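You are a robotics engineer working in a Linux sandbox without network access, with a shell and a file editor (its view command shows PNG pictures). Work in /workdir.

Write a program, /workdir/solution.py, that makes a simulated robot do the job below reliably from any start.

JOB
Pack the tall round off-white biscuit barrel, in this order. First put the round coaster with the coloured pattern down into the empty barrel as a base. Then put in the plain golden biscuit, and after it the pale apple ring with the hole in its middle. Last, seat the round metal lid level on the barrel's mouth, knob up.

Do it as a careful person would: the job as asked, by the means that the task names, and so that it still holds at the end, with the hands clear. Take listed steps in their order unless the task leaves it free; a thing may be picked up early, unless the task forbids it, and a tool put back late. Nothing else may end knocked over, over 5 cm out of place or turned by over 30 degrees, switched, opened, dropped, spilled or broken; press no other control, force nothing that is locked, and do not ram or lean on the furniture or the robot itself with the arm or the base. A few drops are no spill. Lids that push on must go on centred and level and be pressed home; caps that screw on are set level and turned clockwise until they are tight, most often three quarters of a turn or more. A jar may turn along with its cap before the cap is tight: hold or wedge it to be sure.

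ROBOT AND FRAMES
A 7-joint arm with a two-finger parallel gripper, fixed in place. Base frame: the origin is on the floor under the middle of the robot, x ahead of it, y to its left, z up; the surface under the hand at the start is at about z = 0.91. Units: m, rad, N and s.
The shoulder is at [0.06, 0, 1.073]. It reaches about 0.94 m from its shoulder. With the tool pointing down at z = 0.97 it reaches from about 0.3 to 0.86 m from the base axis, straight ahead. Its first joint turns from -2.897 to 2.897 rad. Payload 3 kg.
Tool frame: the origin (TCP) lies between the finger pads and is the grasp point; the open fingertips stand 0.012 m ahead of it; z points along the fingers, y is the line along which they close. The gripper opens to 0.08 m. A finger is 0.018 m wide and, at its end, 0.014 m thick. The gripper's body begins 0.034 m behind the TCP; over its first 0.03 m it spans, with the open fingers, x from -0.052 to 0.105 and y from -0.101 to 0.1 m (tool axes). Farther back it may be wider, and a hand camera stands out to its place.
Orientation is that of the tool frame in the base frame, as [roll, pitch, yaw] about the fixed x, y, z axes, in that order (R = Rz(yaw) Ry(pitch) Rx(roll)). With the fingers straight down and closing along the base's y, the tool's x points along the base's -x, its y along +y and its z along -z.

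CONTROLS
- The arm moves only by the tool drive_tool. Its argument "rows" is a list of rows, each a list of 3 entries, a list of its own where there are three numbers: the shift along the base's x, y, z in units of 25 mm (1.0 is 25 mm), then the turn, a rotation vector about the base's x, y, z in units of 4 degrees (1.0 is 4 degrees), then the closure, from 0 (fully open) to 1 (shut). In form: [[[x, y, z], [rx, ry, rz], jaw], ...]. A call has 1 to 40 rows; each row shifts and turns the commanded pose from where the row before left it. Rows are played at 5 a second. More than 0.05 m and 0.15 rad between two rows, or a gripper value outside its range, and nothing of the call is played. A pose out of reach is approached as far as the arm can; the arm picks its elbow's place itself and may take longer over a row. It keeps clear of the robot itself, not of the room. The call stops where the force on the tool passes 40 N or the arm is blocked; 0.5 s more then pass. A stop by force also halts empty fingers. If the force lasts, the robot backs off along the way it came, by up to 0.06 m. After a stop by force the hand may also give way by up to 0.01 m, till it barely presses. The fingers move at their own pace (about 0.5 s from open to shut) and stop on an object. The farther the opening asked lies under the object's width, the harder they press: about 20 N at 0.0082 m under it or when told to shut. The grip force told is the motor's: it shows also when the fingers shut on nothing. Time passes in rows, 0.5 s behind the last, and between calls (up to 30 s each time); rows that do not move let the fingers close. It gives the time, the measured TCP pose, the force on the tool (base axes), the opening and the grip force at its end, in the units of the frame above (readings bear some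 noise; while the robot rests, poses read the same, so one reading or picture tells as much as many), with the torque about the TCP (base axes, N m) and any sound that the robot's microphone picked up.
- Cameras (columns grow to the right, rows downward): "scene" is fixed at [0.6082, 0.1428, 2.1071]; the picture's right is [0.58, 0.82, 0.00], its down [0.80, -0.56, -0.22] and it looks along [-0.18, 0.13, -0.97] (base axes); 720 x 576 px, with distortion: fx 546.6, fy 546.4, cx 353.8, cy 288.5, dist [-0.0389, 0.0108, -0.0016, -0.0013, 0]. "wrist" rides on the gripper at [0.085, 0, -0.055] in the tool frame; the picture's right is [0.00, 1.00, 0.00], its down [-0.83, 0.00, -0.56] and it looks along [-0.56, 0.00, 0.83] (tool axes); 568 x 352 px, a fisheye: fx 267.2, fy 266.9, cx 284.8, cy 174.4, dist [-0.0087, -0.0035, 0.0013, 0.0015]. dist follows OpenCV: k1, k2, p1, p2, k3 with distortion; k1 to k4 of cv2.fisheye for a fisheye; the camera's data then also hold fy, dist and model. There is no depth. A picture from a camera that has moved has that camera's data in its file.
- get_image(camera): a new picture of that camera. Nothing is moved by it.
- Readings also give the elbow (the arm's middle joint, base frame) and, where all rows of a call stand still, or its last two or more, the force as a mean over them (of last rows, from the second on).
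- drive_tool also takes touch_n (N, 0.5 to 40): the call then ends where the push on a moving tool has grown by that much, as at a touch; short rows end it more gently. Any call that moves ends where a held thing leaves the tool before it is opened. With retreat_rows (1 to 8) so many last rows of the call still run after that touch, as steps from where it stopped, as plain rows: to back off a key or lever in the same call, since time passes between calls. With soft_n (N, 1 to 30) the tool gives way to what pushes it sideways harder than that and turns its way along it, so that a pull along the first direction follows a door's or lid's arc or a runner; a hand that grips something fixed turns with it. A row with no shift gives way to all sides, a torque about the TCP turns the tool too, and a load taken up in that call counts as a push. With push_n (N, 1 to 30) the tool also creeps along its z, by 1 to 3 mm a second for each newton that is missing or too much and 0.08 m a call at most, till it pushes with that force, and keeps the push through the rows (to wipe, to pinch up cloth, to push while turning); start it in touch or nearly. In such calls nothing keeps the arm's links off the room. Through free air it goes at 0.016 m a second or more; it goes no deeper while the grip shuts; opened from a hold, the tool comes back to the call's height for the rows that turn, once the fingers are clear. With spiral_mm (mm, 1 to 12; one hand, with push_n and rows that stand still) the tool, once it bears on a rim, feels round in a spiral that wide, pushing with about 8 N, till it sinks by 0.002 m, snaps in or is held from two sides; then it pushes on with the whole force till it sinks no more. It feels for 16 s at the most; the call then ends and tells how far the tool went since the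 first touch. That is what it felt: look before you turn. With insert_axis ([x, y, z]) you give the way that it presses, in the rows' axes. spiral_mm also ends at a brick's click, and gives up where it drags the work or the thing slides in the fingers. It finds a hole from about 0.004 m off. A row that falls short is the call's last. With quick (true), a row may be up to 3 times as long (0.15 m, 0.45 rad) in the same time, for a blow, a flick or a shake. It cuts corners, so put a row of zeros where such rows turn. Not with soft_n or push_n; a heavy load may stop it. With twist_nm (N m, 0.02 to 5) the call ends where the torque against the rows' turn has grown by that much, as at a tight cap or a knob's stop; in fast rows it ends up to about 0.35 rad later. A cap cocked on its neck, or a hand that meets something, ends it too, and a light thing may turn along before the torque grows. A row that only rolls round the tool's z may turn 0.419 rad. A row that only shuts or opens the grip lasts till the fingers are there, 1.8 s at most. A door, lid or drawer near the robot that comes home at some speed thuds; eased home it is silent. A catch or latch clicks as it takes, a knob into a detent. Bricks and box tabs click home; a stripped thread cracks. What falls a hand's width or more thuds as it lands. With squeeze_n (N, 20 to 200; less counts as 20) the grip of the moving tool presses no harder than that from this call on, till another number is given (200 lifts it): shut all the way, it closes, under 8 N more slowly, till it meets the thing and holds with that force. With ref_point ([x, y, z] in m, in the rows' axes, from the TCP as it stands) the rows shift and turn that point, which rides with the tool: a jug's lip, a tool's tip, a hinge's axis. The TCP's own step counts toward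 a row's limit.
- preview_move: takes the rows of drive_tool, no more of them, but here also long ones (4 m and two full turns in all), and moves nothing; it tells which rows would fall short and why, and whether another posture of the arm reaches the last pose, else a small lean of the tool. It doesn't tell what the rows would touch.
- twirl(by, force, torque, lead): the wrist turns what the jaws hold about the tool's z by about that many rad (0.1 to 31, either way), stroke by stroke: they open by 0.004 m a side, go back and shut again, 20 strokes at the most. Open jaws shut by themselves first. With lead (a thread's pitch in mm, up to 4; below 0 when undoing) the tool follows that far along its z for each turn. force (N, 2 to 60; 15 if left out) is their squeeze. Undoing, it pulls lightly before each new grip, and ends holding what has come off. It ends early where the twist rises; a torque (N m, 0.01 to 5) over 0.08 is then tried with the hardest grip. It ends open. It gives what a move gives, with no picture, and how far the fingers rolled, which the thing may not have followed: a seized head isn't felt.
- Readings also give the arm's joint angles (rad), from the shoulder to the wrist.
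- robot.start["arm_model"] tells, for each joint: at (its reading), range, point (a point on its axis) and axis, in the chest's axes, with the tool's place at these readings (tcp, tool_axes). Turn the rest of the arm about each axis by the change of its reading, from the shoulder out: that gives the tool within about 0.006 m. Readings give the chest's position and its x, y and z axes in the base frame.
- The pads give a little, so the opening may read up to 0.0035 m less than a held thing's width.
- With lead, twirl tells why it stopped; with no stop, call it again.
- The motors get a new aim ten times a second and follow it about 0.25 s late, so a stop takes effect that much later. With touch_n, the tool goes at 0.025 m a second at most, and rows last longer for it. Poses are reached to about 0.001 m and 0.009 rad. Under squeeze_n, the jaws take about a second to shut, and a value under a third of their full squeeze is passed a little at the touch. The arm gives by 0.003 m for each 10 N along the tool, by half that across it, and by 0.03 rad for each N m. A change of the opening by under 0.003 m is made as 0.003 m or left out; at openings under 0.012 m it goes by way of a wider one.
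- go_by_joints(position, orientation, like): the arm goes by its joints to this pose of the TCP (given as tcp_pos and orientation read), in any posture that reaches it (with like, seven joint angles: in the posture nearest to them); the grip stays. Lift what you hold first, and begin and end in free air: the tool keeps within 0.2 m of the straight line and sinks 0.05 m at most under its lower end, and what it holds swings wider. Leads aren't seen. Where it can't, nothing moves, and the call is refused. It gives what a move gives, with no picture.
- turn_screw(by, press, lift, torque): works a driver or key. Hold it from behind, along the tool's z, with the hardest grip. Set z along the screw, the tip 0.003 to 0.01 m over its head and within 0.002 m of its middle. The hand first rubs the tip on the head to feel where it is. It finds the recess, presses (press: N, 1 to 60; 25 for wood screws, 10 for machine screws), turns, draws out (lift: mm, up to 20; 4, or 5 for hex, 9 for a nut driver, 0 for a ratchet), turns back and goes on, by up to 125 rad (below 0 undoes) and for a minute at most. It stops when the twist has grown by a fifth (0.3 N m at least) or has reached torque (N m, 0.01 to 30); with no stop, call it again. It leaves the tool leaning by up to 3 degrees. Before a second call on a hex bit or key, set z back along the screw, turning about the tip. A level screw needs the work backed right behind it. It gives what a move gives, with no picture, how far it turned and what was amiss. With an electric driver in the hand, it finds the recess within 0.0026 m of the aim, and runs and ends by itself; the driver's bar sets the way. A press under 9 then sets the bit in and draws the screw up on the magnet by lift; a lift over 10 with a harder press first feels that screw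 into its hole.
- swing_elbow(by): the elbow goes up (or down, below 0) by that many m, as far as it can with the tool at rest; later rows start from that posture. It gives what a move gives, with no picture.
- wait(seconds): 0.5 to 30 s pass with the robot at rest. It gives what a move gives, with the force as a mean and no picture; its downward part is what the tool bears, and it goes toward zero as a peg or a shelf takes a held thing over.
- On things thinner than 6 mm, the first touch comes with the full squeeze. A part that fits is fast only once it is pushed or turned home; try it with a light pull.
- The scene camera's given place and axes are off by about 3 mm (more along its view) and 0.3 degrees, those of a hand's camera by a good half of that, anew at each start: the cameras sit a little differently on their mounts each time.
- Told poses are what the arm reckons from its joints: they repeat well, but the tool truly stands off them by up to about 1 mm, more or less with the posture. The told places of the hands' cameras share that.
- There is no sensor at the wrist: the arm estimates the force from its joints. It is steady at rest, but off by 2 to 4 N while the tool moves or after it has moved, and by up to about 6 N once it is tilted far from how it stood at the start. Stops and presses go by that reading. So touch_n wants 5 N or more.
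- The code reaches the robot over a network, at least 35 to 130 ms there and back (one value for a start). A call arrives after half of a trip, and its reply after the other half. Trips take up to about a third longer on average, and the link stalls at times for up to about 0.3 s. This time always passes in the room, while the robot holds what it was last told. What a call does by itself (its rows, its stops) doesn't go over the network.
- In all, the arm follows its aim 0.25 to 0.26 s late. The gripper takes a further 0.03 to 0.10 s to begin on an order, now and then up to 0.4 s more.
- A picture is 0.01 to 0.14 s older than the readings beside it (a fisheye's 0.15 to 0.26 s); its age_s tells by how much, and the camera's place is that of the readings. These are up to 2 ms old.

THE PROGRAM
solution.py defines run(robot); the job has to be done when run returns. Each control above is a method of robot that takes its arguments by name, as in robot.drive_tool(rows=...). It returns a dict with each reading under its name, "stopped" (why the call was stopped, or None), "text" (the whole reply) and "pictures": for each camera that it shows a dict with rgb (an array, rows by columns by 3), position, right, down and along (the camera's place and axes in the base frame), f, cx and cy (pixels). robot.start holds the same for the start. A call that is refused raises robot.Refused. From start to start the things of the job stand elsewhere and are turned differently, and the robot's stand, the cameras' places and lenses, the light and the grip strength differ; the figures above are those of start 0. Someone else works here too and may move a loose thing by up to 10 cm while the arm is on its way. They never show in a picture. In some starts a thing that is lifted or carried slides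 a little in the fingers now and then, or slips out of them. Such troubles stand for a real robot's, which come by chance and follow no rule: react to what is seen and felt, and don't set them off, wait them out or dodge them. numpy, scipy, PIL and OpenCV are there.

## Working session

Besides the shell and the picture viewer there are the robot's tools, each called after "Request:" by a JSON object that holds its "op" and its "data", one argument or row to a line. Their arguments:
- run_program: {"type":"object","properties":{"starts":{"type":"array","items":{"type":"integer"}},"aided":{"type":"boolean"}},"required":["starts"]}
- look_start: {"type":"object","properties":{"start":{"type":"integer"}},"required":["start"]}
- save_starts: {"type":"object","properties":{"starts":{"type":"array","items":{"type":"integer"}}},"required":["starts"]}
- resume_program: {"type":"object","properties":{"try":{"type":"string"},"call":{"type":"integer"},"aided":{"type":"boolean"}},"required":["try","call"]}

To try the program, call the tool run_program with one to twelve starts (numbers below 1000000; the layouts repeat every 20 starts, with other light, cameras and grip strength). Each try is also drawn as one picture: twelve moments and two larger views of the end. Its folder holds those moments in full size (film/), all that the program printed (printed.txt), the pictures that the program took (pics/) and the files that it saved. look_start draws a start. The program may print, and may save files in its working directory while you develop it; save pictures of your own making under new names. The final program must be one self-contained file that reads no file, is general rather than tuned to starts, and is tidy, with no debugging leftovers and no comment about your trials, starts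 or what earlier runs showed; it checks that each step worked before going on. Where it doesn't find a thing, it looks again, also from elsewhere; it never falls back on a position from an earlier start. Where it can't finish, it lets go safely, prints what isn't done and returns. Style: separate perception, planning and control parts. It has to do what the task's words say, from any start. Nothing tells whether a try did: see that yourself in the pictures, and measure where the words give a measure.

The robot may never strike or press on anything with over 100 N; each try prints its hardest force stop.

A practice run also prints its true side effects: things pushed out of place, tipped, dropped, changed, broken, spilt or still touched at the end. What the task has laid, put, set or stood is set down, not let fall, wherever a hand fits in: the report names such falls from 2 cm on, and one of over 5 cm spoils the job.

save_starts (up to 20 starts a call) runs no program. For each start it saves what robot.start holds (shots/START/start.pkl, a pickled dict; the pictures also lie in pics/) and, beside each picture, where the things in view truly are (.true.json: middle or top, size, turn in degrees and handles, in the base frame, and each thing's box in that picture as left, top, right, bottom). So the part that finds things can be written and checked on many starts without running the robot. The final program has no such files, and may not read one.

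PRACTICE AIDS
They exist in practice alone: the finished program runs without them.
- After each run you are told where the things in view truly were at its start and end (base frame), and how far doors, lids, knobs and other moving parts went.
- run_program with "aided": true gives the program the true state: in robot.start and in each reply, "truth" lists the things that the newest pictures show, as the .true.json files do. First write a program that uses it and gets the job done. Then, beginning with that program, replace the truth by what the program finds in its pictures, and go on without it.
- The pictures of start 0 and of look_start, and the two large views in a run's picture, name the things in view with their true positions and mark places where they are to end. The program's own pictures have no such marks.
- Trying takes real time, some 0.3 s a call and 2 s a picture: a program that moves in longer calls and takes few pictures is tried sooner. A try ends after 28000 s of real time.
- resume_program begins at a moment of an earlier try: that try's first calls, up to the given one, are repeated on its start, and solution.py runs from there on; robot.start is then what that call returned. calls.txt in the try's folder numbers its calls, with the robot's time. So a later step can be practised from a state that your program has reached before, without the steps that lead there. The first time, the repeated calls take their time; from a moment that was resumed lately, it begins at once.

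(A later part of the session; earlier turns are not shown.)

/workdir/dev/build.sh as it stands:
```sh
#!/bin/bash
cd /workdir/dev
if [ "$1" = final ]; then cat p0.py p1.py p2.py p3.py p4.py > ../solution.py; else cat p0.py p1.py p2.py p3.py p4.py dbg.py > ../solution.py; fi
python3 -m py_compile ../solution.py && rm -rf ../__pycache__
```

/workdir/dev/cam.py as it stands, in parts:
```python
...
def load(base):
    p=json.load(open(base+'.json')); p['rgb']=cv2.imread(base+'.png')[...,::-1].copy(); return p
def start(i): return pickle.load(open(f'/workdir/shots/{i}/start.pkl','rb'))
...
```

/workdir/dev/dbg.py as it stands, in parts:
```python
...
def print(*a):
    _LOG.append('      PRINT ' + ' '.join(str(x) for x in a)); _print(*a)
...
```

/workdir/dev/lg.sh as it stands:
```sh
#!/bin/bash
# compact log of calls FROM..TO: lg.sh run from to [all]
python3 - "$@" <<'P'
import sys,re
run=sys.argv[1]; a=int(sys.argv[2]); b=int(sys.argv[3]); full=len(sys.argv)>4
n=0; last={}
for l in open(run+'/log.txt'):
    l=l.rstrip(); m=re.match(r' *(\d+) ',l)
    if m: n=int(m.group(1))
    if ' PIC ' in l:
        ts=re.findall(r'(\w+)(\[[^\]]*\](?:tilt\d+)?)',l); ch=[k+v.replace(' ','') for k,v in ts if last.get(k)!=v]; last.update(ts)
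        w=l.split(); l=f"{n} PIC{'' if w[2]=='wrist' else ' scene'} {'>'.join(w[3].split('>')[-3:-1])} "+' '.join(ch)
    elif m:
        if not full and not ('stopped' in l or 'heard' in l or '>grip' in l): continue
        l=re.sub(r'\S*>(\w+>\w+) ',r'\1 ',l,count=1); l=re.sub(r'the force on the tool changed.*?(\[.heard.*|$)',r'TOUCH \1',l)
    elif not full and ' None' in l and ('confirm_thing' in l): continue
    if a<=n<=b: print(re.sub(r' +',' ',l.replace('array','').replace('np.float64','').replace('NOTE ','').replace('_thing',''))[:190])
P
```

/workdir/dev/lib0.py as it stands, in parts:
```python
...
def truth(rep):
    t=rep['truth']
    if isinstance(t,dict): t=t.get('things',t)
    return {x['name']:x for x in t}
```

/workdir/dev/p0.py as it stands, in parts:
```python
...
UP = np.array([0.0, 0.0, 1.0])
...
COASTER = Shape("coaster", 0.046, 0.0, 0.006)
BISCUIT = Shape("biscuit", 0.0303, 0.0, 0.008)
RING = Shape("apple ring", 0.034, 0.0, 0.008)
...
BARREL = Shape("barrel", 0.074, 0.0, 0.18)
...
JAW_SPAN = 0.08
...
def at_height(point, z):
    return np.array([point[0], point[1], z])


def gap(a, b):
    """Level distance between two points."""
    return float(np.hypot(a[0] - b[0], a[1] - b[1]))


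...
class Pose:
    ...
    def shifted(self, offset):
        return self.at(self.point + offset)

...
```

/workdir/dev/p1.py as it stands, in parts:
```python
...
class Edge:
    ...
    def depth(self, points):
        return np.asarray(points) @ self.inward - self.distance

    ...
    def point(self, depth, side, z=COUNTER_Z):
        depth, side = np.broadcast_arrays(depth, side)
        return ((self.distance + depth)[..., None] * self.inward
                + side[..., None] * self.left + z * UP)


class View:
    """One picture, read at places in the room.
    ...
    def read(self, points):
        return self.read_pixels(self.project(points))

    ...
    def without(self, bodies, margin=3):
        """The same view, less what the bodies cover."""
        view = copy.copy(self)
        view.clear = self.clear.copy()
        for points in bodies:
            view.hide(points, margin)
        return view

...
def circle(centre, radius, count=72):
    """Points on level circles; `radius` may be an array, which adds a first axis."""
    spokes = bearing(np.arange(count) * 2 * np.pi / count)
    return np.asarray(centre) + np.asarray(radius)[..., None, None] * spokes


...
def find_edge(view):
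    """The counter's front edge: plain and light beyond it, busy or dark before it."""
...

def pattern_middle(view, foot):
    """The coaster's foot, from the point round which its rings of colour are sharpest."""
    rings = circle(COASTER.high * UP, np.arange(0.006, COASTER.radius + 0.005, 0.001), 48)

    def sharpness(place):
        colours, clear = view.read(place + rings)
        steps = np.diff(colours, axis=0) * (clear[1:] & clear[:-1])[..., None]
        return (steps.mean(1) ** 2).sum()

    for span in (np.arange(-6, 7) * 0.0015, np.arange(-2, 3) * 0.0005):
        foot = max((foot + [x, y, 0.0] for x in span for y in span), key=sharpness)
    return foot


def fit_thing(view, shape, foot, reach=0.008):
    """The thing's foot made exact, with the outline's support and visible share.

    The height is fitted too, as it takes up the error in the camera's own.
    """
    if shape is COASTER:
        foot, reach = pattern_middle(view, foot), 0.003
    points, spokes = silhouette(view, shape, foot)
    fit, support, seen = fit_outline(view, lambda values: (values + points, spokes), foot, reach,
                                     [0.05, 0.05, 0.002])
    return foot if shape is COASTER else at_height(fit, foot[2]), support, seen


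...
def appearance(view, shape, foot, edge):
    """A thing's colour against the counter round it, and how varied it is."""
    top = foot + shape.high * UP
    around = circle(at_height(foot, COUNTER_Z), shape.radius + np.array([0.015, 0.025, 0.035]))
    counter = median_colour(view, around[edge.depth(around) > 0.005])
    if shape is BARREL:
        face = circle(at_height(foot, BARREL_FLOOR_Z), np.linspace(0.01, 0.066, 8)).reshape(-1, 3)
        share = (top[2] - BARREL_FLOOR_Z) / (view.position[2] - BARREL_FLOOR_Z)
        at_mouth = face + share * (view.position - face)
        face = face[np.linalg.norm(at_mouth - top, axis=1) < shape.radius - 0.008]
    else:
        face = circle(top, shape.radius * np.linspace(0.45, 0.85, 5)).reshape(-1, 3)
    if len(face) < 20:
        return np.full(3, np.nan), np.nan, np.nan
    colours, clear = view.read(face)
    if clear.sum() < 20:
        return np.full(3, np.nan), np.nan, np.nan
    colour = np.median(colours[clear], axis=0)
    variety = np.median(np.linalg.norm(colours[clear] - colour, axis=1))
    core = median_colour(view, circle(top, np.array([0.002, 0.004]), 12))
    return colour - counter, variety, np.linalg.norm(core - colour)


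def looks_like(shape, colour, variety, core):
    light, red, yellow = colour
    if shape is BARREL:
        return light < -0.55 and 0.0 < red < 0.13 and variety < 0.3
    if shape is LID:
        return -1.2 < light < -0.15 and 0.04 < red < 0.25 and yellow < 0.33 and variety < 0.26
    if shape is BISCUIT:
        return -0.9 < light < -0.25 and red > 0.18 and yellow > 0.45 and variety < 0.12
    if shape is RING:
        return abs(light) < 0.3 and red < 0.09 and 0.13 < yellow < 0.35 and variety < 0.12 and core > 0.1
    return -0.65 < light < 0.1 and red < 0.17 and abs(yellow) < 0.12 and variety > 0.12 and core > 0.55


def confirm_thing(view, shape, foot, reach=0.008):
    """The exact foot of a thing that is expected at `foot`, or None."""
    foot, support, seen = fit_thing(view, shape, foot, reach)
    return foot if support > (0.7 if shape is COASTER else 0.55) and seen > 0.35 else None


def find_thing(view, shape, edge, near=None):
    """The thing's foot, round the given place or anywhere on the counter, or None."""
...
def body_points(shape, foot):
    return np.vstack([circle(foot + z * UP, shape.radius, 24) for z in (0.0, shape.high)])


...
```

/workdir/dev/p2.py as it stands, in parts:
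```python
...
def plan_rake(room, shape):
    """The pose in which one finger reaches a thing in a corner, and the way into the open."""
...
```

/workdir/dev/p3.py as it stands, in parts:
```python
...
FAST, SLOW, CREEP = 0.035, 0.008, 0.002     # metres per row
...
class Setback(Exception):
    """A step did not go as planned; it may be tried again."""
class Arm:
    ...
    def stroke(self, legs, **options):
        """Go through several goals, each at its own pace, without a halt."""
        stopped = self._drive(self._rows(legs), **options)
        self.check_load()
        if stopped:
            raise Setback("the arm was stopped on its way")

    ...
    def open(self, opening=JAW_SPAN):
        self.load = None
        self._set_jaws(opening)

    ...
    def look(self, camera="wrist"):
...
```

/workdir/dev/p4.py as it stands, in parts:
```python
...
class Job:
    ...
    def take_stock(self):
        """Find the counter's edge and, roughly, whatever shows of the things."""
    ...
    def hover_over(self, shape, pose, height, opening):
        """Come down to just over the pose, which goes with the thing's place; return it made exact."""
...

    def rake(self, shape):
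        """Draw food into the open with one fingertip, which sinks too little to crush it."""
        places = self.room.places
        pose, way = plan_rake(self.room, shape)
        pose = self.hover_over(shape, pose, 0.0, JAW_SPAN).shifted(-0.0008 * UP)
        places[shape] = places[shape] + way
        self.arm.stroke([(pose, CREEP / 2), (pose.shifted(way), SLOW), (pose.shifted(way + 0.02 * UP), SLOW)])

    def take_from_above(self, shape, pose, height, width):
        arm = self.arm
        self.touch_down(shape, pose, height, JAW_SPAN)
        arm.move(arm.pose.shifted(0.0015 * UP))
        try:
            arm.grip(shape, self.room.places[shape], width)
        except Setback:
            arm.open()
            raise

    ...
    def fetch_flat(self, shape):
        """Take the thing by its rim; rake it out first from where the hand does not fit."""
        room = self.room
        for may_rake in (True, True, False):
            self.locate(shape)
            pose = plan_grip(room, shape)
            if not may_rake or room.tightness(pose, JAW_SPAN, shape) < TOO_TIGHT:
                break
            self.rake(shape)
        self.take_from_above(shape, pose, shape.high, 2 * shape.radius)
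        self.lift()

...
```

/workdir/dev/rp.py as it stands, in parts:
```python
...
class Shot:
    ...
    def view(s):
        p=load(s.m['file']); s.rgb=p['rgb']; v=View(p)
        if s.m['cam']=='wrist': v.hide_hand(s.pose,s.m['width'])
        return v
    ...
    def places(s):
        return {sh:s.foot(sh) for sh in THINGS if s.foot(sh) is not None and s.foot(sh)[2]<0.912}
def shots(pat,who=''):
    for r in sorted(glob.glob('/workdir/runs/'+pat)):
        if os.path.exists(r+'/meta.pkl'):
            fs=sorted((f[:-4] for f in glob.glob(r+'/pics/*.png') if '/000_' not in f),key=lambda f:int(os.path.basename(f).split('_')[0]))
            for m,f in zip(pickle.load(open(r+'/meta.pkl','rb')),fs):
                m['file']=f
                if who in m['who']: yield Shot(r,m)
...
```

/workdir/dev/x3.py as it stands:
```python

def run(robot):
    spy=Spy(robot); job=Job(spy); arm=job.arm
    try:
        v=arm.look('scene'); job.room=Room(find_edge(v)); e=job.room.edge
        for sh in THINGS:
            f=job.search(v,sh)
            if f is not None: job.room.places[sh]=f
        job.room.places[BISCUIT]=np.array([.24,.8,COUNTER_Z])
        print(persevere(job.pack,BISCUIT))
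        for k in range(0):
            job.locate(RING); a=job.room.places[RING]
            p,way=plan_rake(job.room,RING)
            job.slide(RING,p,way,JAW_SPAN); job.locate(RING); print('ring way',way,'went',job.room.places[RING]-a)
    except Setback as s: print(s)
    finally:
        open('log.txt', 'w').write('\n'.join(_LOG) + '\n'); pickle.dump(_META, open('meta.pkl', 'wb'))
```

View /tmp/m.png

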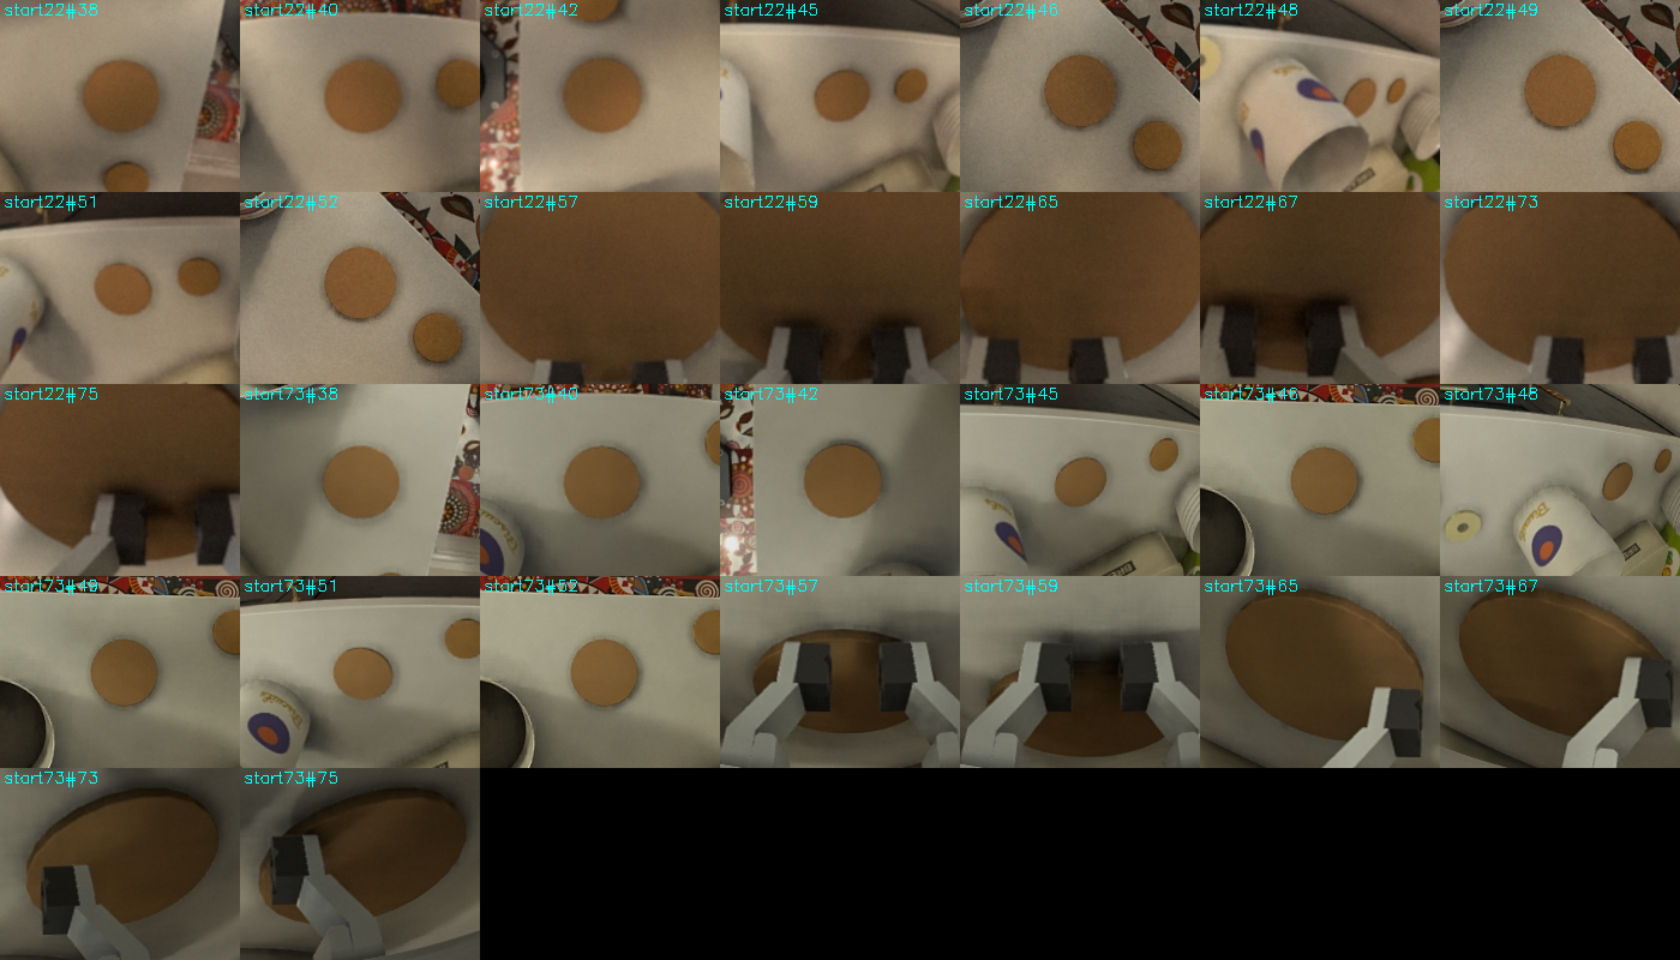

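```bash
cd /workdir/dev && python3 - <<'E'
def sub(f,a,b):
    s=open(f).read(); assert s.count(a)==1,(f,a,s.count(a)); open(f,'w').write(s.replace(a,b))
sub('p1.py','''def pattern_middle(view, foot):''','''def face_points(shape, foot):
    return circle(foot + shape.high * UP, shape.radius * np.linspace(0.45, 0.85, 5)).reshape(-1, 3)


def shows_pattern(view, foot):
    """Whether the coaster shows its coloured face, and not its plain cork back."""
    colours, clear = view.read(face_points(COASTER, foot))
    return clear.any() and np.subtract(*np.percentile(colours[clear, 1], [80, 20])) > 0.07


def pattern_middle(view, foot):''')
sub('p1.py','''    if shape is COASTER:
        foot, reach = pattern_middle(view, foot), 0.003
''','''    patterned = shape is COASTER and shows_pattern(view, foot)
    if patterned:
        foot, reach = pattern_middle(view, foot), 0.003
''')
sub('p1.py','return foot if shape is COASTER else at_height(fit, foot[2]), support, seen','return foot if patterned else at_height(fit, foot[2]), support, seen')
sub('p1.py','face = circle(top, shape.radius * np.linspace(0.45, 0.85, 5)).reshape(-1, 3)','face = face_points(shape, foot)')
sub('p1.py','''    if shape is BISCUIT:
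        return -0.9 < light < -0.25 and red > 0.18 and yellow > 0.45 and variety < 0.12
    if shape is RING:
        return abs(light) < 0.3 and red < 0.09 and 0.13 < yellow < 0.35 and variety < 0.12 and core > 0.1
    return -0.65 < light < 0.1 and red < 0.17 and abs(yellow) < 0.12 and variety > 0.12 and core > 0.55
''','''    if shape is RING:
        return abs(light) < 0.3 and red < 0.09 and 0.13 < yellow < 0.35 and variety < 0.12 and core > 0.1
    if shape is COASTER and variety > 0.12:
        return -0.65 < light < 0.1 and red < 0.17 and abs(yellow) < 0.12 and core > 0.55
    # The biscuit and the coaster's cork back differ in size alone.
    return -0.9 < light < -0.25 and red > 0.18 and yellow > 0.43 and variety < 0.12
''')
E
cat > t35.py <<'E'
exec(open('rp.py').read())
out={}
for pat in ('019*','020*','028*','032*'):
  for s in shots(pat):
    t=s.truth.get('coaster')
    if not t or abs(t['centre'][2]-.913)>.002: continue
    v=s.view(); f=at_height(t['centre'],.91)
    if s.m['cam']=='wrist' and gap(f,s.pose.point)>.2: continue
    for d in ([0,0,0],[.005,-.004,0]):
        colours, clear = v.read(face_points(COASTER, f+d))
        if clear.sum()>20: out.setdefault((t['tilt'],s.m['cam'],s.pose.point[2]<1,d[0]),[]).append(np.subtract(*np.percentile(colours[clear, 1], [80, 20])))
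for k,a in sorted(out.items()): print(k,len(a),np.percentile(a,[0,5,50,95,100]))
E
python3 t35.py; cat t27.py
```

```text
(0, 'scene', np.False_, 0) 1 [0.321 0.321 0.321 0.321 0.321]
(0, 'scene', np.False_, 0.005) 1 [0.357 0.357 0.357 0.357 0.357]
(0, 'wrist', np.False_, 0) 98 [0.004 0.007 0.301 0.351 0.372]
(0, 'wrist', np.False_, 0.005) 98 [0.005 0.007 0.316 0.368 0.39 ]
(0, 'wrist', np.True_, 0) 64 [0.127 0.184 0.318 0.545 0.63 ]
(0, 'wrist', np.True_, 0.005) 64 [0.219 0.261 0.42  0.569 0.666]
(180, 'scene', np.False_, 0) 12 [0.006 0.006 0.008 0.02  0.02 ]
(180, 'scene', np.False_, 0.005) 12 [0.006 0.006 0.009 0.017 0.017]
(180, 'wrist', np.False_, 0) 14 [0.006 0.006 0.012 0.019 0.02 ]
(180, 'wrist', np.False_, 0.005) 14 [0.007 0.008 0.014 0.021 0.022]
(180, 'wrist', np.True_, 0) 24 [0.008 0.009 0.021 0.025 0.042]
(180, 'wrist', np.True_, 0.005) 24 [0.009 0.012 0.02  0.027 0.035]
exec(open('rp.py').read())
import json,types
from multiprocessing import Pool
cv2.setNumThreads(1)
def f(k):
    st=pickle.load(open(f'/workdir/shots/{k}/start.pkl','rb')); T={}
    for fn in glob.glob(f'/workdir/shots/{k}/pics/*.true.json'):
        d=json.load(open(fn)); d=d if isinstance(d,list) else d.get('things',d)
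        for t in d: T[t['name']]=t
    job=Job(types.SimpleNamespace(start=st)); job.take_stock(); o=[]
    for sh in THINGS:
        p=job.room.places.get(sh)
        if p is None: o.append((k,sh.name,'miss'))
        elif N[sh] not in T or gap(p,T[N[sh]]['centre'])>.015: o.append((k,sh.name,'FALSE'))
    return o
K=sorted(int(os.path.basename(d)) for d in glob.glob('/workdir/shots/*'))
with Pool(os.cpu_count()) as p: R=sum(p.map(f,K),[])
from collections import Counter
print(len(K),Counter(r[1:] for r in R),[r for r in R if r[2]=='FALSE'])
```

```bash
cd /workdir/dev && python3 t27.py; cat > t36.py <<'E'
exec(open('rp.py').read())
from multiprocessing import Pool
from collections import Counter
cv2.setNumThreads(1)
S=[s for pat in sys.argv[1:] for s in shots(pat) if s.pose.point[2]>1.2]
def f(i):
    s=S[i]; v=s.view(); o=[]; P=s.places()
    for sh in (COASTER,BISCUIT):
        w=v.without([body_points(BARREL,P[BARREL])]) if BARREL in P else v
        g=find_thing(w,sh,s.edge); t=s.foot(sh)
        if g is None:
            if t is not None and sh in P and gap(t,s.pose.point)<.15 and (BARREL not in P or gap(t,P[BARREL])>.1): o.append((sh.name,'miss',s.tag))
        elif t is None or gap(g,t)>.015: o.append((sh.name,'FALSE',s.tag,g))
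        else: o.append((sh.name,'ok',s.tag))
    return o
with Pool(os.cpu_count()) as p: R=sum(p.map(f,range(len(S))),[])
print(len(S),Counter(r[:2] for r in R)); print([r for r in R if r[1]!='ok'])
E
time python3 t36.py '032*' '028*' '020*'
```

```text
60 Counter({('lid', 'FALSE'): 1, ('apple ring', 'FALSE'): 1}) [(8, 'lid', 'FALSE'), (14, 'apple ring', 'FALSE')]
197 Counter({('biscuit', 'ok'): 136, ('coaster', 'ok'): 90, ('coaster', 'miss'): 10, ('biscuit', 'miss'): 3, ('coaster', 'FALSE'): 2})
[('biscuit', 'miss', '032_start22#42'), ('biscuit', 'miss', '032_start45#42'), ('biscuit', 'miss', '032_start73#42'), ('coaster', 'miss', '028_start17#64'), ('coaster', 'miss', '028_start17#66'), ('coaster', 'miss', '028_start17#79'), ('coaster', 'miss', '028_start17#81'), ('coaster', 'miss', '028_start17#94'), ('coaster', 'miss', '028_start17#96'), ('coaster', 'miss', '028_start17#109'), ('coaster', 'miss', '028_start17#111'), ('coaster', 'miss', '028_start17#124'), ('coaster', 'miss', '028_start17#126'), ('coaster', 'FALSE', '028_start8#97', array([1.002, 0.236, 0.91 ])), ('coaster', 'FALSE', '028_start8#101', array([1.002, 0.236, 0.91 ]))]
real	0m30.262s
user	0m57.442s
sys	0m2.262s
```

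```bash
cd /workdir/dev && cat > t37.py <<'E'
exec(open('rp.py').read())
import types
for k in (8,14):
    st=pickle.load(open(f'/workdir/shots/{k}/start.pkl','rb')); job=Job(types.SimpleNamespace(start=st)); job.take_stock(); print({s.name:p for s,p in job.room.places.items()})
for s in shots('028_start8'):
    if s.n==97:
        v=s.view(); g,sup,seen=fit_thing(v,COASTER,np.array([1.002,.236,.91])); print(g,sup,seen,appearance(v,COASTER,g,s.edge),s.edge.depth(g))
E
python3 t37.py; bash build.sh
```

```text
{'lid': array([0.706, 0.204, 0.91 ]), 'barrel': array([0.489, 0.589, 0.91 ]), 'coaster': array([0.363, 0.46 , 0.91 ]), 'biscuit': array([0.284, 0.553, 0.91 ]), 'apple ring': array([0.525, 0.372, 0.91 ])}
{'lid': array([ 0.66, -0.52,  0.91]), 'barrel': array([ 0.749, -0.02 ,  0.91 ]), 'coaster': array([0.596, 0.205, 0.91 ]), 'biscuit': array([0.594, 0.037, 0.91 ]), 'apple ring': array([ 0.612, -0.212,  0.91 ])}
[1.002 0.231 0.91 ] 0.5522489547729492 1.0 (array([-0.074, -0.063, -0.07 ], dtype=float32), np.float32(0.9038888), np.float32(1.5802232)) 0.3430882404116722
```

Request:
{"op": "resume_program", "data": {
  "try": "runs/032_start45",
  "call": 51,
  "aided": true
}}

```text
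start 45: the program crashed; ended at 99 s after 0 calls; force stops 0; side effects: none; picture: runs/033_start45/film.png
truly, at the start (base frame, m): coaster middle [0.301, 0.557, 0.913], turned 148.0 degrees; biscuit barrel middle [0.501, 0.49, 1.0], turned -84.0 degrees; biscuit middle [0.238, 0.65, 0.914], turned -46.0 degrees; apple ring middle [0.528, 0.283, 0.914], turned -90.0 degrees; biscuit barrel lid middle [0.772, 0.154, 0.934], turned -155.0 degrees
truly, at the end (base frame, m): coaster middle [0.323, 0.572, 0.913], turned 86.0 degrees; biscuit barrel middle [0.505, 0.492, 1.0], turned -86.0 degrees; biscuit middle [0.238, 0.65, 0.914], turned -46.0 degrees; apple ring middle [0.528, 0.283, 0.914], turned -90.0 degrees; biscuit barrel lid middle [0.772, 0.154, 0.934], turned -155.0 degrees; bowl middle [0.149, 0.785, 0.958], turned 45.0 degrees
truly, parts that move: kettle lid turns from 0 (shut) to 82 (open) degrees: -0 at the start, -0 to -0 on the way, -0 at the end; corner cupboard door turns from 0 (shut) to 82 (open) degrees: 0 at the start, 0 to 0 on the way, 0 at the end
Traceback (most recent call last):
  File "solution.py", line 1477, in run
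    _run(Spy(robot))
    ~~~~^^^^^^^^^^^^
  File "solution.py", line 1424, in run
    while steps and persevere(*steps[0][1:]):
                    ~~~~~~~~~^^^^^^^^^^^^^^^
  File "solution.py", line 1410, in persevere
    step(*arguments)
    ~~~~^^^^^^^^^^^^
  File "solution.py", line 1074, in take_stock
    view = View(self.arm.robot.start["pictures"]["scene"])
                ~~~~~~~~~~~~~~~~~~~~~~~~~~~~~~~~^^^^^^^^^
KeyError: 'scene'
```

```bash
cd /workdir/dev && python3 - <<'E'
def sub(f,a,b):
    s=open(f).read(); assert s.count(a)==1,(f,a,s.count(a)); open(f,'w').write(s.replace(a,b))
sub('p4.py','''        view = View(self.arm.robot.start["pictures"]["scene"])
        edge = find_edge(view) or find_edge(self.arm.look("scene")) or find_edge(self.arm.look())
''','''        view = self.arm.look("scene")
        edge = find_edge(view) or find_edge(self.arm.look())
''')
sub('t27.py','types.SimpleNamespace(start=st)','types.SimpleNamespace(start=st,get_image=lambda camera:st)')
E
cat > t38.py <<'E'
exec(open('rp.py').read())
A=[]
for pat in ('019*','020*','028*'):
  for s in shots(pat,'perch_coaster>locate>overlook'):
    f=s.foot(COASTER)
    if f is None: continue
    v=s.view(); g,sup,seen=fit_thing(v,COASTER,f); c,var,core=appearance(v,COASTER,g,s.edge); A.append([sup,*c,var,core])
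print(np.percentile(A,[0,5,50,95,100],axis=0))
E
python3 t38.py; bash build.sh
```

```text
[[ 0.613 -0.385  0.02   0.001  0.273  0.691]
 [ 0.7   -0.367  0.026  0.007  0.278  0.752]
 [ 0.803 -0.278  0.031  0.023  0.296  0.912]
 [ 0.881 -0.189  0.038  0.032  0.338  1.037]
 [ 0.906 -0.163  0.04   0.034  0.361  1.066]]
```

Request:
{"op": "resume_program", "data": {
  "try": "runs/032_start45",
  "call": 51,
  "aided": true
}}

```text
start 45: the program ran to its end; ended at 314 s after 136 calls; force stops 0; side effects: none; picture: runs/034_start45/film.png
truly, at the start (base frame, m): coaster middle [0.301, 0.557, 0.913], turned 148.0 degrees; biscuit barrel middle [0.501, 0.49, 1.0], turned -84.0 degrees; biscuit middle [0.238, 0.65, 0.914], turned -46.0 degrees; apple ring middle [0.528, 0.283, 0.914], turned -90.0 degrees; biscuit barrel lid middle [0.772, 0.154, 0.934], turned -155.0 degrees
truly, at the end (base frame, m): biscuit barrel middle [0.505, 0.491, 1.0], turned -86.0 degrees; biscuit barrel lid middle [0.505, 0.49, 1.106], turned -126.0 degrees
truly, parts that move: kettle lid turns from 0 (shut) to 82 (open) degrees: -0 at the start, -0 to -0 on the way, -0 at the end; kettle switch turns from 0 (shut) to 14 (open) degrees: 0 at the start, 0 to 0 on the way, 0 at the end; corner cupboard door turns from 0 (shut) to 82 (open) degrees: 0 at the start, 0 to 0 on the way, 0 at the end; top alcove drawer slides from 0 (shut) to 400 (open) mm: 0 at the start, 0 to 0 on the way, 0 at the end; toaster lever slides from 0 (shut) to 70 (open) mm: -0 at the start, -0 to -0 on the way, -0 at the end; middle alcove drawer slides from 0 (shut) to 400 (open) mm: 0 at the start, 0 to 0 on the way, 0 at the end
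The barrel is packed and closed.
```

```bash
cd /workdir/dev && python3 - <<'E'
def sub(f,a,b):
    s=open(f).read(); assert s.count(a)==1,(f,a,s.count(a)); open(f,'w').write(s.replace(a,b))
sub('p1.py','if shape is COASTER and variety > 0.12:','if shape is COASTER and 0.12 < variety < 0.55:')
E
cat p0.py p1.py p2.py p3.py p4.py dbg.py x3.py > ../solution.py
```

```text
(no output)
```

Request:
{"op": "resume_program", "data": {
  "try": "runs/019_start17",
  "call": 54,
  "aided": true
}}

```text
start 17: the program ran to its end; ended at 414 s after 160 calls; force stops 1, the hardest at 40 N; side effects: biscuit broken; picture: runs/035_start17/film.png
truly, at the start (base frame, m): coaster middle [0.331, 0.679, 0.913], turned -125.0 degrees; biscuit barrel middle [0.451, 0.555, 1.0], turned -115.0 degrees; biscuit middle [0.244, 0.75, 0.914], turned -66.0 degrees; apple ring middle [0.596, 0.371, 0.914], turned -57.0 degrees; biscuit barrel lid middle [0.715, 0.288, 0.934], turned -39.0 degrees
truly, at the end (base frame, m): coaster middle [0.434, 0.541, 0.917], turned -92.0 degrees; biscuit barrel middle [0.451, 0.555, 1.0], turned -115.0 degrees; biscuit middle [0.356, 11.243, -59.996], turned -66.0 degrees; apple ring middle [0.596, 0.371, 0.914], turned -57.0 degrees; biscuit barrel lid middle [0.715, 0.288, 0.934], turned -39.0 degrees; bowl middle [0.147, 0.859, 0.958], turned 45.0 degrees; bread tin middle [0.396, 0.919, 0.957], turned -10.0 degrees; bread tin lid middle [0.396, 0.919, 1.007], turned -10.0 degrees; spotted tray middle [0.067, 1.008, 1.055], turned 45.0 degrees; cookery book middle [0.234, 1.054, 1.02], turned 45.0 degrees; corner cupboard door middle [0.174, 0.688, 0.511], turned to 0.0 degrees (shut 0.0, open 82.0)
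truly, parts that move: kettle lid turns from 0 (shut) to 82 (open) degrees: -0 at the start, -0 to -0 on the way, -0 at the end; corner cupboard door turns from 0 (shut) to 82 (open) degrees: 0 at the start, 0 to 0 on the way, 0 at the end; top alcove drawer slides from 0 (shut) to 400 (open) mm: 0 at the start, 0 to 0 on the way, 0 at the end
Setback: the hand met something on its way down.
Setback: the hand met something on its way down.
Setback: the jaws did not get hold of the biscuit.
Setback: the biscuit is no longer where it was.
Setback: the biscuit is not to be seen on the counter.
Setback: the biscuit is no longer where it was.
Setback: the biscuit is no longer where it was.
Setback: the biscuit is no longer where it was.
False
```

```bash
cd /workdir && bash dev/lg.sh runs/035_start17 1 75 all | grep -v "confirm\|find " | cut -c1-200 | sed -n '1,100p' | grep -v "move>stroke.*F=\[-\?[0-3]\.[0-9], -\?[0-3]\.[0-9], -\?[0-3]\.[0-9]\]"
```

```text
1 PIC scene _run_module_as_main>_run_code coaster[0.434,0.541,0.917] barrel[0.451,0.555,1.0] biscuit[0.239,0.807,0.914] ring[0.596,0.371,0.914] lid[0.715,0.288,0.934]
 fit_edge Edge(angle=(0.7840525934037709), distance=0.5902857611866449)
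3 PIC read_floor>centre_over_barrel 
5 PIC read_floor>centre_over_barrel 
8 PIC locate>overlook 
 plan_grip Pose(point=([0.2374, 0.811 , 0.9248]), heading=(1.6350869716217367), lean=([-0.0321, 0.499 , 0. ]))
 plan_rake (Pose(point=([0.2647, 0.7545, 0.93 ]), heading=(0.5802962115683613), lean=([0., 0., 0.])), ([ 0.0052, -0.0598, 0. ]))
 12 [124] descend>feel {'touch_n': 8} p=[0.2626, 0.7498, 0.9721] F=[1.5, -1.4, 2.8] w=0.0798 g=0.1 stopped in row 20: TOUCH 
 PRINT Setback: the hand met something on its way down.
16 PIC locate>overlook 
 plan_grip Pose(point=([0.2383, 0.8103, 0.9248]), heading=(1.808419196183635), lean=([-0.1177, 0.486 , 0. ]))
 plan_rake (Pose(point=([0.2848, 0.7795, 0.9321]), heading=(1.2771998508772697), lean=([0.0868, 0.2872, 0. ])), ([ 0.0052, -0.0598, 0. ]))
 20 [139] descend>feel {'touch_n': 8} p=[0.2844, 0.7794, 0.9716] F=[2.4, 0.2, 2.5] w=0.0798 g=0.0 stopped in row 19: the force on the tool passed its limit at 40 N (the readings are from a
 PRINT Setback: the hand met something on its way down.
24 PIC locate>overlook 
 plan_grip Pose(point=([0.24 , 0.8098, 0.9246]), heading=(1.8063068556010977), lean=([-0.0933, 0.389 , 0. ]))
 plan_rake (Pose(point=([0.2021, 0.7669, 0.9326]), heading=(2.147710914894555), lean=([-0.2182, 0.3353, 0. ])), ([ 0.0052, -0.0598, 0. ]))
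 28 [158] descend>feel {'touch_n': 8} p=[0.2018, 0.7666, 0.9506] F=[-0.7, -1.6, 0.7] w=0.0798 g=0.1
29 PIC hover_over>recheck 
 30 [159] move>stroke p=[0.1987, 0.7701, 0.9441] F=[1.7, -1.5, 5.2] w=0.0798 g=0.2
 31 [164] rake>stroke p=[0.2041, 0.7077, 0.9502] F=[1.4, -1.2, -0.4] w=0.0798 g=0.1 ['heard: crash']
35 PIC locate>overlook biscuit[0.356,11.243,-59.996]
 plan_grip Pose(point=([0.2418, 0.7916, 0.9246]), heading=(1.797895869908325), lean=([-0.0901, 0.3897, 0. ]))
 plan_rake (Pose(point=([0.2037, 0.749 , 0.9326]), heading=(2.1389745045641892), lean=([-0.2152, 0.3372, 0. ])), ([ 0.0052, -0.0598, 0. ]))
 39 [184] descend>feel {'touch_n': 8} p=[0.2032, 0.749, 0.95] F=[2.1, 0.5, 1.0] w=0.0798 g=0.2
40 PIC hover_over>recheck 
 42 [190] rake>stroke p=[0.2077, 0.6956, 0.9508] F=[2.2, -0.9, 0.5] w=0.0798 g=0.0
46 PIC locate>overlook 
48 PIC locate>overlook 
50 PIC locate>overlook 
 plan_grip Pose(point=([0.2392, 0.7917, 0.9244]), heading=(1.8009495760073615), lean=([-0.0798, 0.3408, 0. ]))
 54 [217] descend>feel {'touch_n': 8} p=[0.2389, 0.7924, 0.9492] F=[1.2, -0.3, 1.5] w=0.0798 g=0.0
55 PIC hover_over>recheck 
 57 [223] touch_down>feel {'touch_n': 5} p=[0.2393, 0.7926, 0.9257] F=[2.2, 0.8, 2.4] w=0.0797 g=0.0 stopped in row 20: TOUCH 
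58 PIC touch_down>recheck 
 60 [226] _set_jaws>_work_jaws {'squeeze_n': 20} p=[0.24, 0.793, 0.9274] F=[1.0, -0.7, 1.8] w=0.0628 g=0.0
 61 [227] _set_jaws>_work_jaws {'squeeze_n': 20} p=[0.2399, 0.793, 0.9274] F=[1.0, -0.7, 1.7] w=0.0588 g=0.1
 62 [228] _set_jaws>_work_jaws {'squeeze_n': 20} p=[0.2399, 0.793, 0.9274] F=[0.9, -0.7, 1.8] w=0.0558 g=0.1
 63 [230] _set_jaws>_work_jaws p=[0.24, 0.793, 0.9274] F=[0.9, -0.7, 1.7] w=0.0798 g=0.0
 PRINT Setback: the jaws did not get hold of the biscuit.
67 PIC locate>overlook 
 plan_grip Pose(point=([0.2405, 0.7942, 0.9244]), heading=(1.8003909828610403), lean=([-0.0797, 0.3408, 0. ]))
 plan_rake (Pose(point=([0.2024, 0.7516, 0.9326]), heading=(2.1415397474179247), lean=([-0.2161, 0.3366, 0. ])), ([ 0.0052, -0.0598, 0. ]))
 71 [250] descend>feel {'touch_n': 8} p=[0.2024, 0.7516, 0.9509] F=[1.6, 1.6, 1.6] w=0.0798 g=0.0
72 PIC hover_over>recheck 
 PRINT Setback: the biscuit is no longer where it was.
```

```bash
cd /workdir/dev && python3 - <<'E'
s=open('p4.py').read()
a=s.index('    def rake('); b=s.index('    def take_from_above')
s=s[:a]+'''    def rake(self, shape):
        """Draw food into the open with one fingertip, stroking a little lower until it follows."""
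        arm, places = self.arm, self.room.places
        pose, way = plan_rake(self.room, shape)
        pose, foot = self.hover_over(shape, pose, 0.0, JAW_SPAN), places[shape]
        over = pose.shifted(0.012 * UP)
        for height in np.arange(0.004, -0.003, -0.0008):
            low = pose.shifted(height * UP)
            arm.stroke([(low, CREEP / 2), (low.shifted(way), SLOW), (over.shifted(way), SLOW), (over, SLOW)])
            seen = confirm_thing(arm.look(), shape, foot)
            if seen is None or gap(seen, foot) > 0.004:
                places[shape] = foot + way
                return
        raise Setback(f"the {shape.name} does not follow the fingertip")

'''+s[b:]
s=s.replace("for may_rake in (True, True, False):","for may_rake in (True, True, True, False):")
open('p4.py','w').write(s)
E
cat p0.py p1.py p2.py p3.py p4.py dbg.py x3.py > ../solution.py
```

```text
(no output)
```

Request:
{"op": "resume_program", "data": {
  "try": "runs/019_start17",
  "call": 54,
  "aided": true
}}

```text
start 17: the program ran to its end; ended at 301 s after 97 calls; force stops 0; side effects: none; picture: runs/036_start17/film.png
truly, at the start (base frame, m): coaster middle [0.331, 0.679, 0.913], turned -125.0 degrees; biscuit barrel middle [0.451, 0.555, 1.0], turned -115.0 degrees; biscuit middle [0.244, 0.75, 0.914], turned -66.0 degrees; apple ring middle [0.596, 0.371, 0.914], turned -57.0 degrees; biscuit barrel lid middle [0.715, 0.288, 0.934], turned -39.0 degrees
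truly, at the end (base frame, m): coaster middle [0.434, 0.541, 0.917], turned -92.0 degrees; biscuit barrel middle [0.451, 0.555, 1.0], turned -115.0 degrees; biscuit middle [0.447, 0.553, 0.924], turned -124.0 degrees; apple ring middle [0.596, 0.371, 0.914], turned -57.0 degrees; biscuit barrel lid middle [0.715, 0.288, 0.934], turned -39.0 degrees; lid middle [0.697, 0.788, 1.054], turned -45.0 degrees; lid middle [0.622, 0.863, 1.054], turned -45.0 degrees; bread tin lid middle [0.396, 0.919, 1.007], turned -10.0 degrees; screw-top storage jar middle [0.697, 0.788, 0.984], turned -45.0 degrees; screw-top storage jar middle [0.622, 0.863, 0.984], turned -45.0 degrees; bread tin middle [0.396, 0.919, 0.957], turned -10.0 degrees; screw-top storage jar middle [0.771, 0.714, 0.984], turned -45.0 degrees; bowl middle [0.147, 0.858, 0.958], turned 47.0 degrees; kettle middle [0.836, 0.571, 1.024], turned 155.0 degrees
truly, parts that move: corner cupboard door turns from 0 (shut) to 82 (open) degrees: 0 at the start, 0 to 0 on the way, 0 at the end; kettle lid turns from 0 (shut) to 82 (open) degrees: -0 at the start, -0 to -0 on the way, -0 at the end; kettle switch turns from 0 (shut) to 14 (open) degrees: 0 at the start, 0 to 0 on the way, 0 at the end; top alcove drawer slides from 0 (shut) to 400 (open) mm: 0 at the start, 0 to 0 on the way, 0 at the end
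Setback: the hand met something on its way down.
Setback: the hand met something on its way down.
True
```

```bash
cd /workdir && bash dev/lg.sh runs/036_start17 1 90 all | grep -v "confirm [lca]\|confirm barrel\|find " | cut -c1-200 | sed -n '1,140p' | grep -v "move>stroke.*F=\[-\?[0-3]\.[0-9], -\?[0-3]\.[0-9], -\?[0-3]\.[0-9]\]"
```

```text
1 PIC scene _run_module_as_main>_run_code coaster[0.434,0.541,0.917] barrel[0.451,0.555,1.0] biscuit[0.239,0.807,0.914] ring[0.596,0.371,0.914] lid[0.715,0.288,0.934]
 fit_edge Edge(angle=(0.7841272678910046), distance=0.5902753887918646)
3 PIC read_floor>centre_over_barrel 
5 PIC read_floor>centre_over_barrel 
8 PIC locate>overlook 
 plan_grip Pose(point=([0.2391, 0.8107, 0.9247]), heading=(1.8076608098594322), lean=([-0.1056, 0.4374, 0. ]))
 plan_rake (Pose(point=([0.2663, 0.7541, 0.93 ]), heading=(0.5783009203069486), lean=([0., 0., 0.])), ([ 0.0052, -0.0598, 0. ]))
 12 [124] descend>feel {'touch_n': 8} p=[0.2646, 0.7514, 0.9714] F=[1.1, -1.6, 3.2] w=0.0798 g=0.0 stopped in row 20: TOUCH 
 PRINT Setback: the hand met something on its way down.
16 PIC locate>overlook 
 plan_grip Pose(point=([0.2376, 0.8098, 0.9248]), heading=(1.8090391887445092), lean=([-0.118 , 0.4859, 0. ]))
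 plan_rake (Pose(point=([0.2841, 0.779 , 0.9321]), heading=(1.2778254792219574), lean=([0.0866, 0.2872, 0. ])), ([ 0.0052, -0.0598, 0. ]))
 20 [140] descend>feel {'touch_n': 8} p=[0.2835, 0.7787, 0.9703] F=[0.0, -0.4, 0.0] w=0.0798 g=0.0 stopped in row 19: TOUCH 
 PRINT Setback: the hand met something on its way down.
24 PIC locate>overlook 
 plan_grip Pose(point=([0.2399, 0.8097, 0.9235]), heading=(1.4572407046901605), lean=([0.0227, 0.1987, 0. ]))
 plan_rake (Pose(point=([0.2021, 0.7669, 0.9326]), heading=(2.147710197490102), lean=([-0.2182, 0.3353, 0. ])), ([ 0.0052, -0.0598, 0. ]))
 28 [158] descend>feel {'touch_n': 8} p=[0.202, 0.7671, 0.9509] F=[0.2, 2.0, 1.1] w=0.0798 g=0.1
29 PIC hover_over>recheck 
 confirm biscuit [0.2374 0.8069 0.91 ]
 31 [165] rake>stroke p=[0.1987, 0.7631, 0.944] F=[1.2, 1.2, 0.0] w=0.0798 g=0.0
32 PIC fetch_flat>rake 
 confirm biscuit [0.2384 0.8054 0.91 ]
 33 [171] rake>stroke p=[0.2009, 0.7639, 0.9448] F=[0.8, 1.5, 1.0] w=0.0798 g=0.0
34 PIC fetch_flat>rake 
 confirm biscuit [0.2374 0.8065 0.91 ]
 35 [177] rake>stroke p=[0.1993, 0.7638, 0.9448] F=[-0.5, 1.0, 1.4] w=0.0798 g=0.0
36 PIC fetch_flat>rake 
 confirm biscuit [0.2365 0.8124 0.91 ]
40 PIC locate>overlook 
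 plan_grip Pose(point=([0.2394, 0.8099, 0.9249]), heading=(1.8069406931284804), lean=([-0.1287, 0.5347, 0. ]))
 plan_rake (Pose(point=([0.2016, 0.767 , 0.9326]), heading=(2.148356762235803), lean=([-0.2184, 0.3351, 0. ])), ([ 0.0052, -0.0598, 0. ]))
 44 [197] descend>feel {'touch_n': 8} p=[0.202, 0.767, 0.9493] F=[1.4, 0.1, -0.1] w=0.0798 g=0.0
45 PIC hover_over>recheck 
 confirm biscuit [0.2368 0.812 0.91 ]
 46 [198] move>stroke p=[0.1993, 0.7695, 0.9438] F=[4.1, -1.4, 2.3] w=0.0798 g=0.1
 47 [204] rake>stroke p=[0.1982, 0.7691, 0.942] F=[1.8, -3.5, 1.2] w=0.0798 g=0.1
48 PIC fetch_flat>rake biscuit[0.241,0.788,0.914]
 confirm biscuit [0.2345 0.8142 0.91 ]
 49 [210] rake>stroke p=[0.1989, 0.7692, 0.9446] F=[1.5, 1.2, 1.6] w=0.0798 g=0.1
50 PIC fetch_flat>rake 
 confirm biscuit None
54 PIC locate>overlook 
 plan_grip Pose(point=([0.2407, 0.7912, 0.9246]), heading=(1.799049361998743), lean=([-0.0905, 0.3896, 0. ]))
 plan_rake (Pose(point=([0.2059, 0.7494, 0.9326]), heading=(2.13639481727903), lean=([-0.2144, 0.3377, 0. ])), ([ 0.017 , -0.0575, 0. ]))
 58 [230] descend>feel {'touch_n': 8} p=[0.2052, 0.7499, 0.9495] F=[-1.7, 1.1, 1.4] w=0.0798 g=0.0
59 PIC hover_over>recheck 
 confirm biscuit [0.2386 0.7924 0.91 ]
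 61 [236] rake>stroke p=[0.204, 0.7507, 0.9437] F=[1.1, 1.3, 1.0] w=0.0798 g=0.1
62 PIC fetch_flat>rake 
 confirm biscuit [0.239 0.7927 0.91 ]
 63 [242] rake>stroke p=[0.2044, 0.7503, 0.945] F=[1.9, 0.7, -0.6] w=0.0798 g=0.1
64 PIC fetch_flat>rake 
 confirm biscuit [0.2386 0.7925 0.91 ]
 65 [249] rake>stroke p=[0.2029, 0.7503, 0.9441] F=[-0.1, -0.1, 1.5] w=0.0798 g=0.0
66 PIC fetch_flat>rake biscuit[0.241,0.787,0.914]
 confirm biscuit [0.2398 0.791 0.91 ]
 67 [255] rake>stroke p=[0.2046, 0.7509, 0.9442] F=[0.6, 0.2, 3.0] w=0.0798 g=0.0
68 PIC fetch_flat>rake biscuit[0.243,0.782,0.914]
 confirm biscuit [0.2408 0.7869 0.91 ]
72 PIC locate>overlook 
 plan_grip Pose(point=([0.2441, 0.7855, 0.9246]), heading=(1.7930424324034333), lean=([-0.0882, 0.3902, 0. ]))
 76 [274] descend>feel {'touch_n': 8} p=[0.2444, 0.7854, 0.9514] F=[0.0, 1.4, 0.1] w=0.0798 g=0.1
77 PIC hover_over>recheck 
 confirm biscuit [0.2412 0.7864 0.91 ]
 79 [279] touch_down>feel {'touch_n': 5} p=[0.2406, 0.7855, 0.9261] F=[0.6, 0.7, 2.2] w=0.0797 g=0.0 stopped in row 18: TOUCH 
80 PIC touch_down>recheck 
 confirm biscuit [0.2411 0.787 0.91 ]
 82 [282] _set_jaws>_work_jaws {'squeeze_n': 20} p=[0.2408, 0.7862, 0.9276] F=[0.9, 0.1, 2.2] w=0.0628 g=0.0
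 83 [283] _set_jaws>_work_jaws {'squeeze_n': 20} p=[0.2408, 0.7862, 0.9275] F=[1.0, 0.0, 2.3] w=0.0608 g=5.4
87 PIC drop_in>centre_over_barrel biscuit[0.444,0.555,1.128]tilt9
89 PIC drop_in>centre_over_barrel biscuit[0.447,0.554,1.127]tilt9
```

```bash
cd /workdir/dev && sed -i 's/if seen is None or gap(seen, foot) > 0.004:/if seen is None or gap(seen, foot) > 0.01:/' p4.py && bash build.sh
```

```text
(no output)
```

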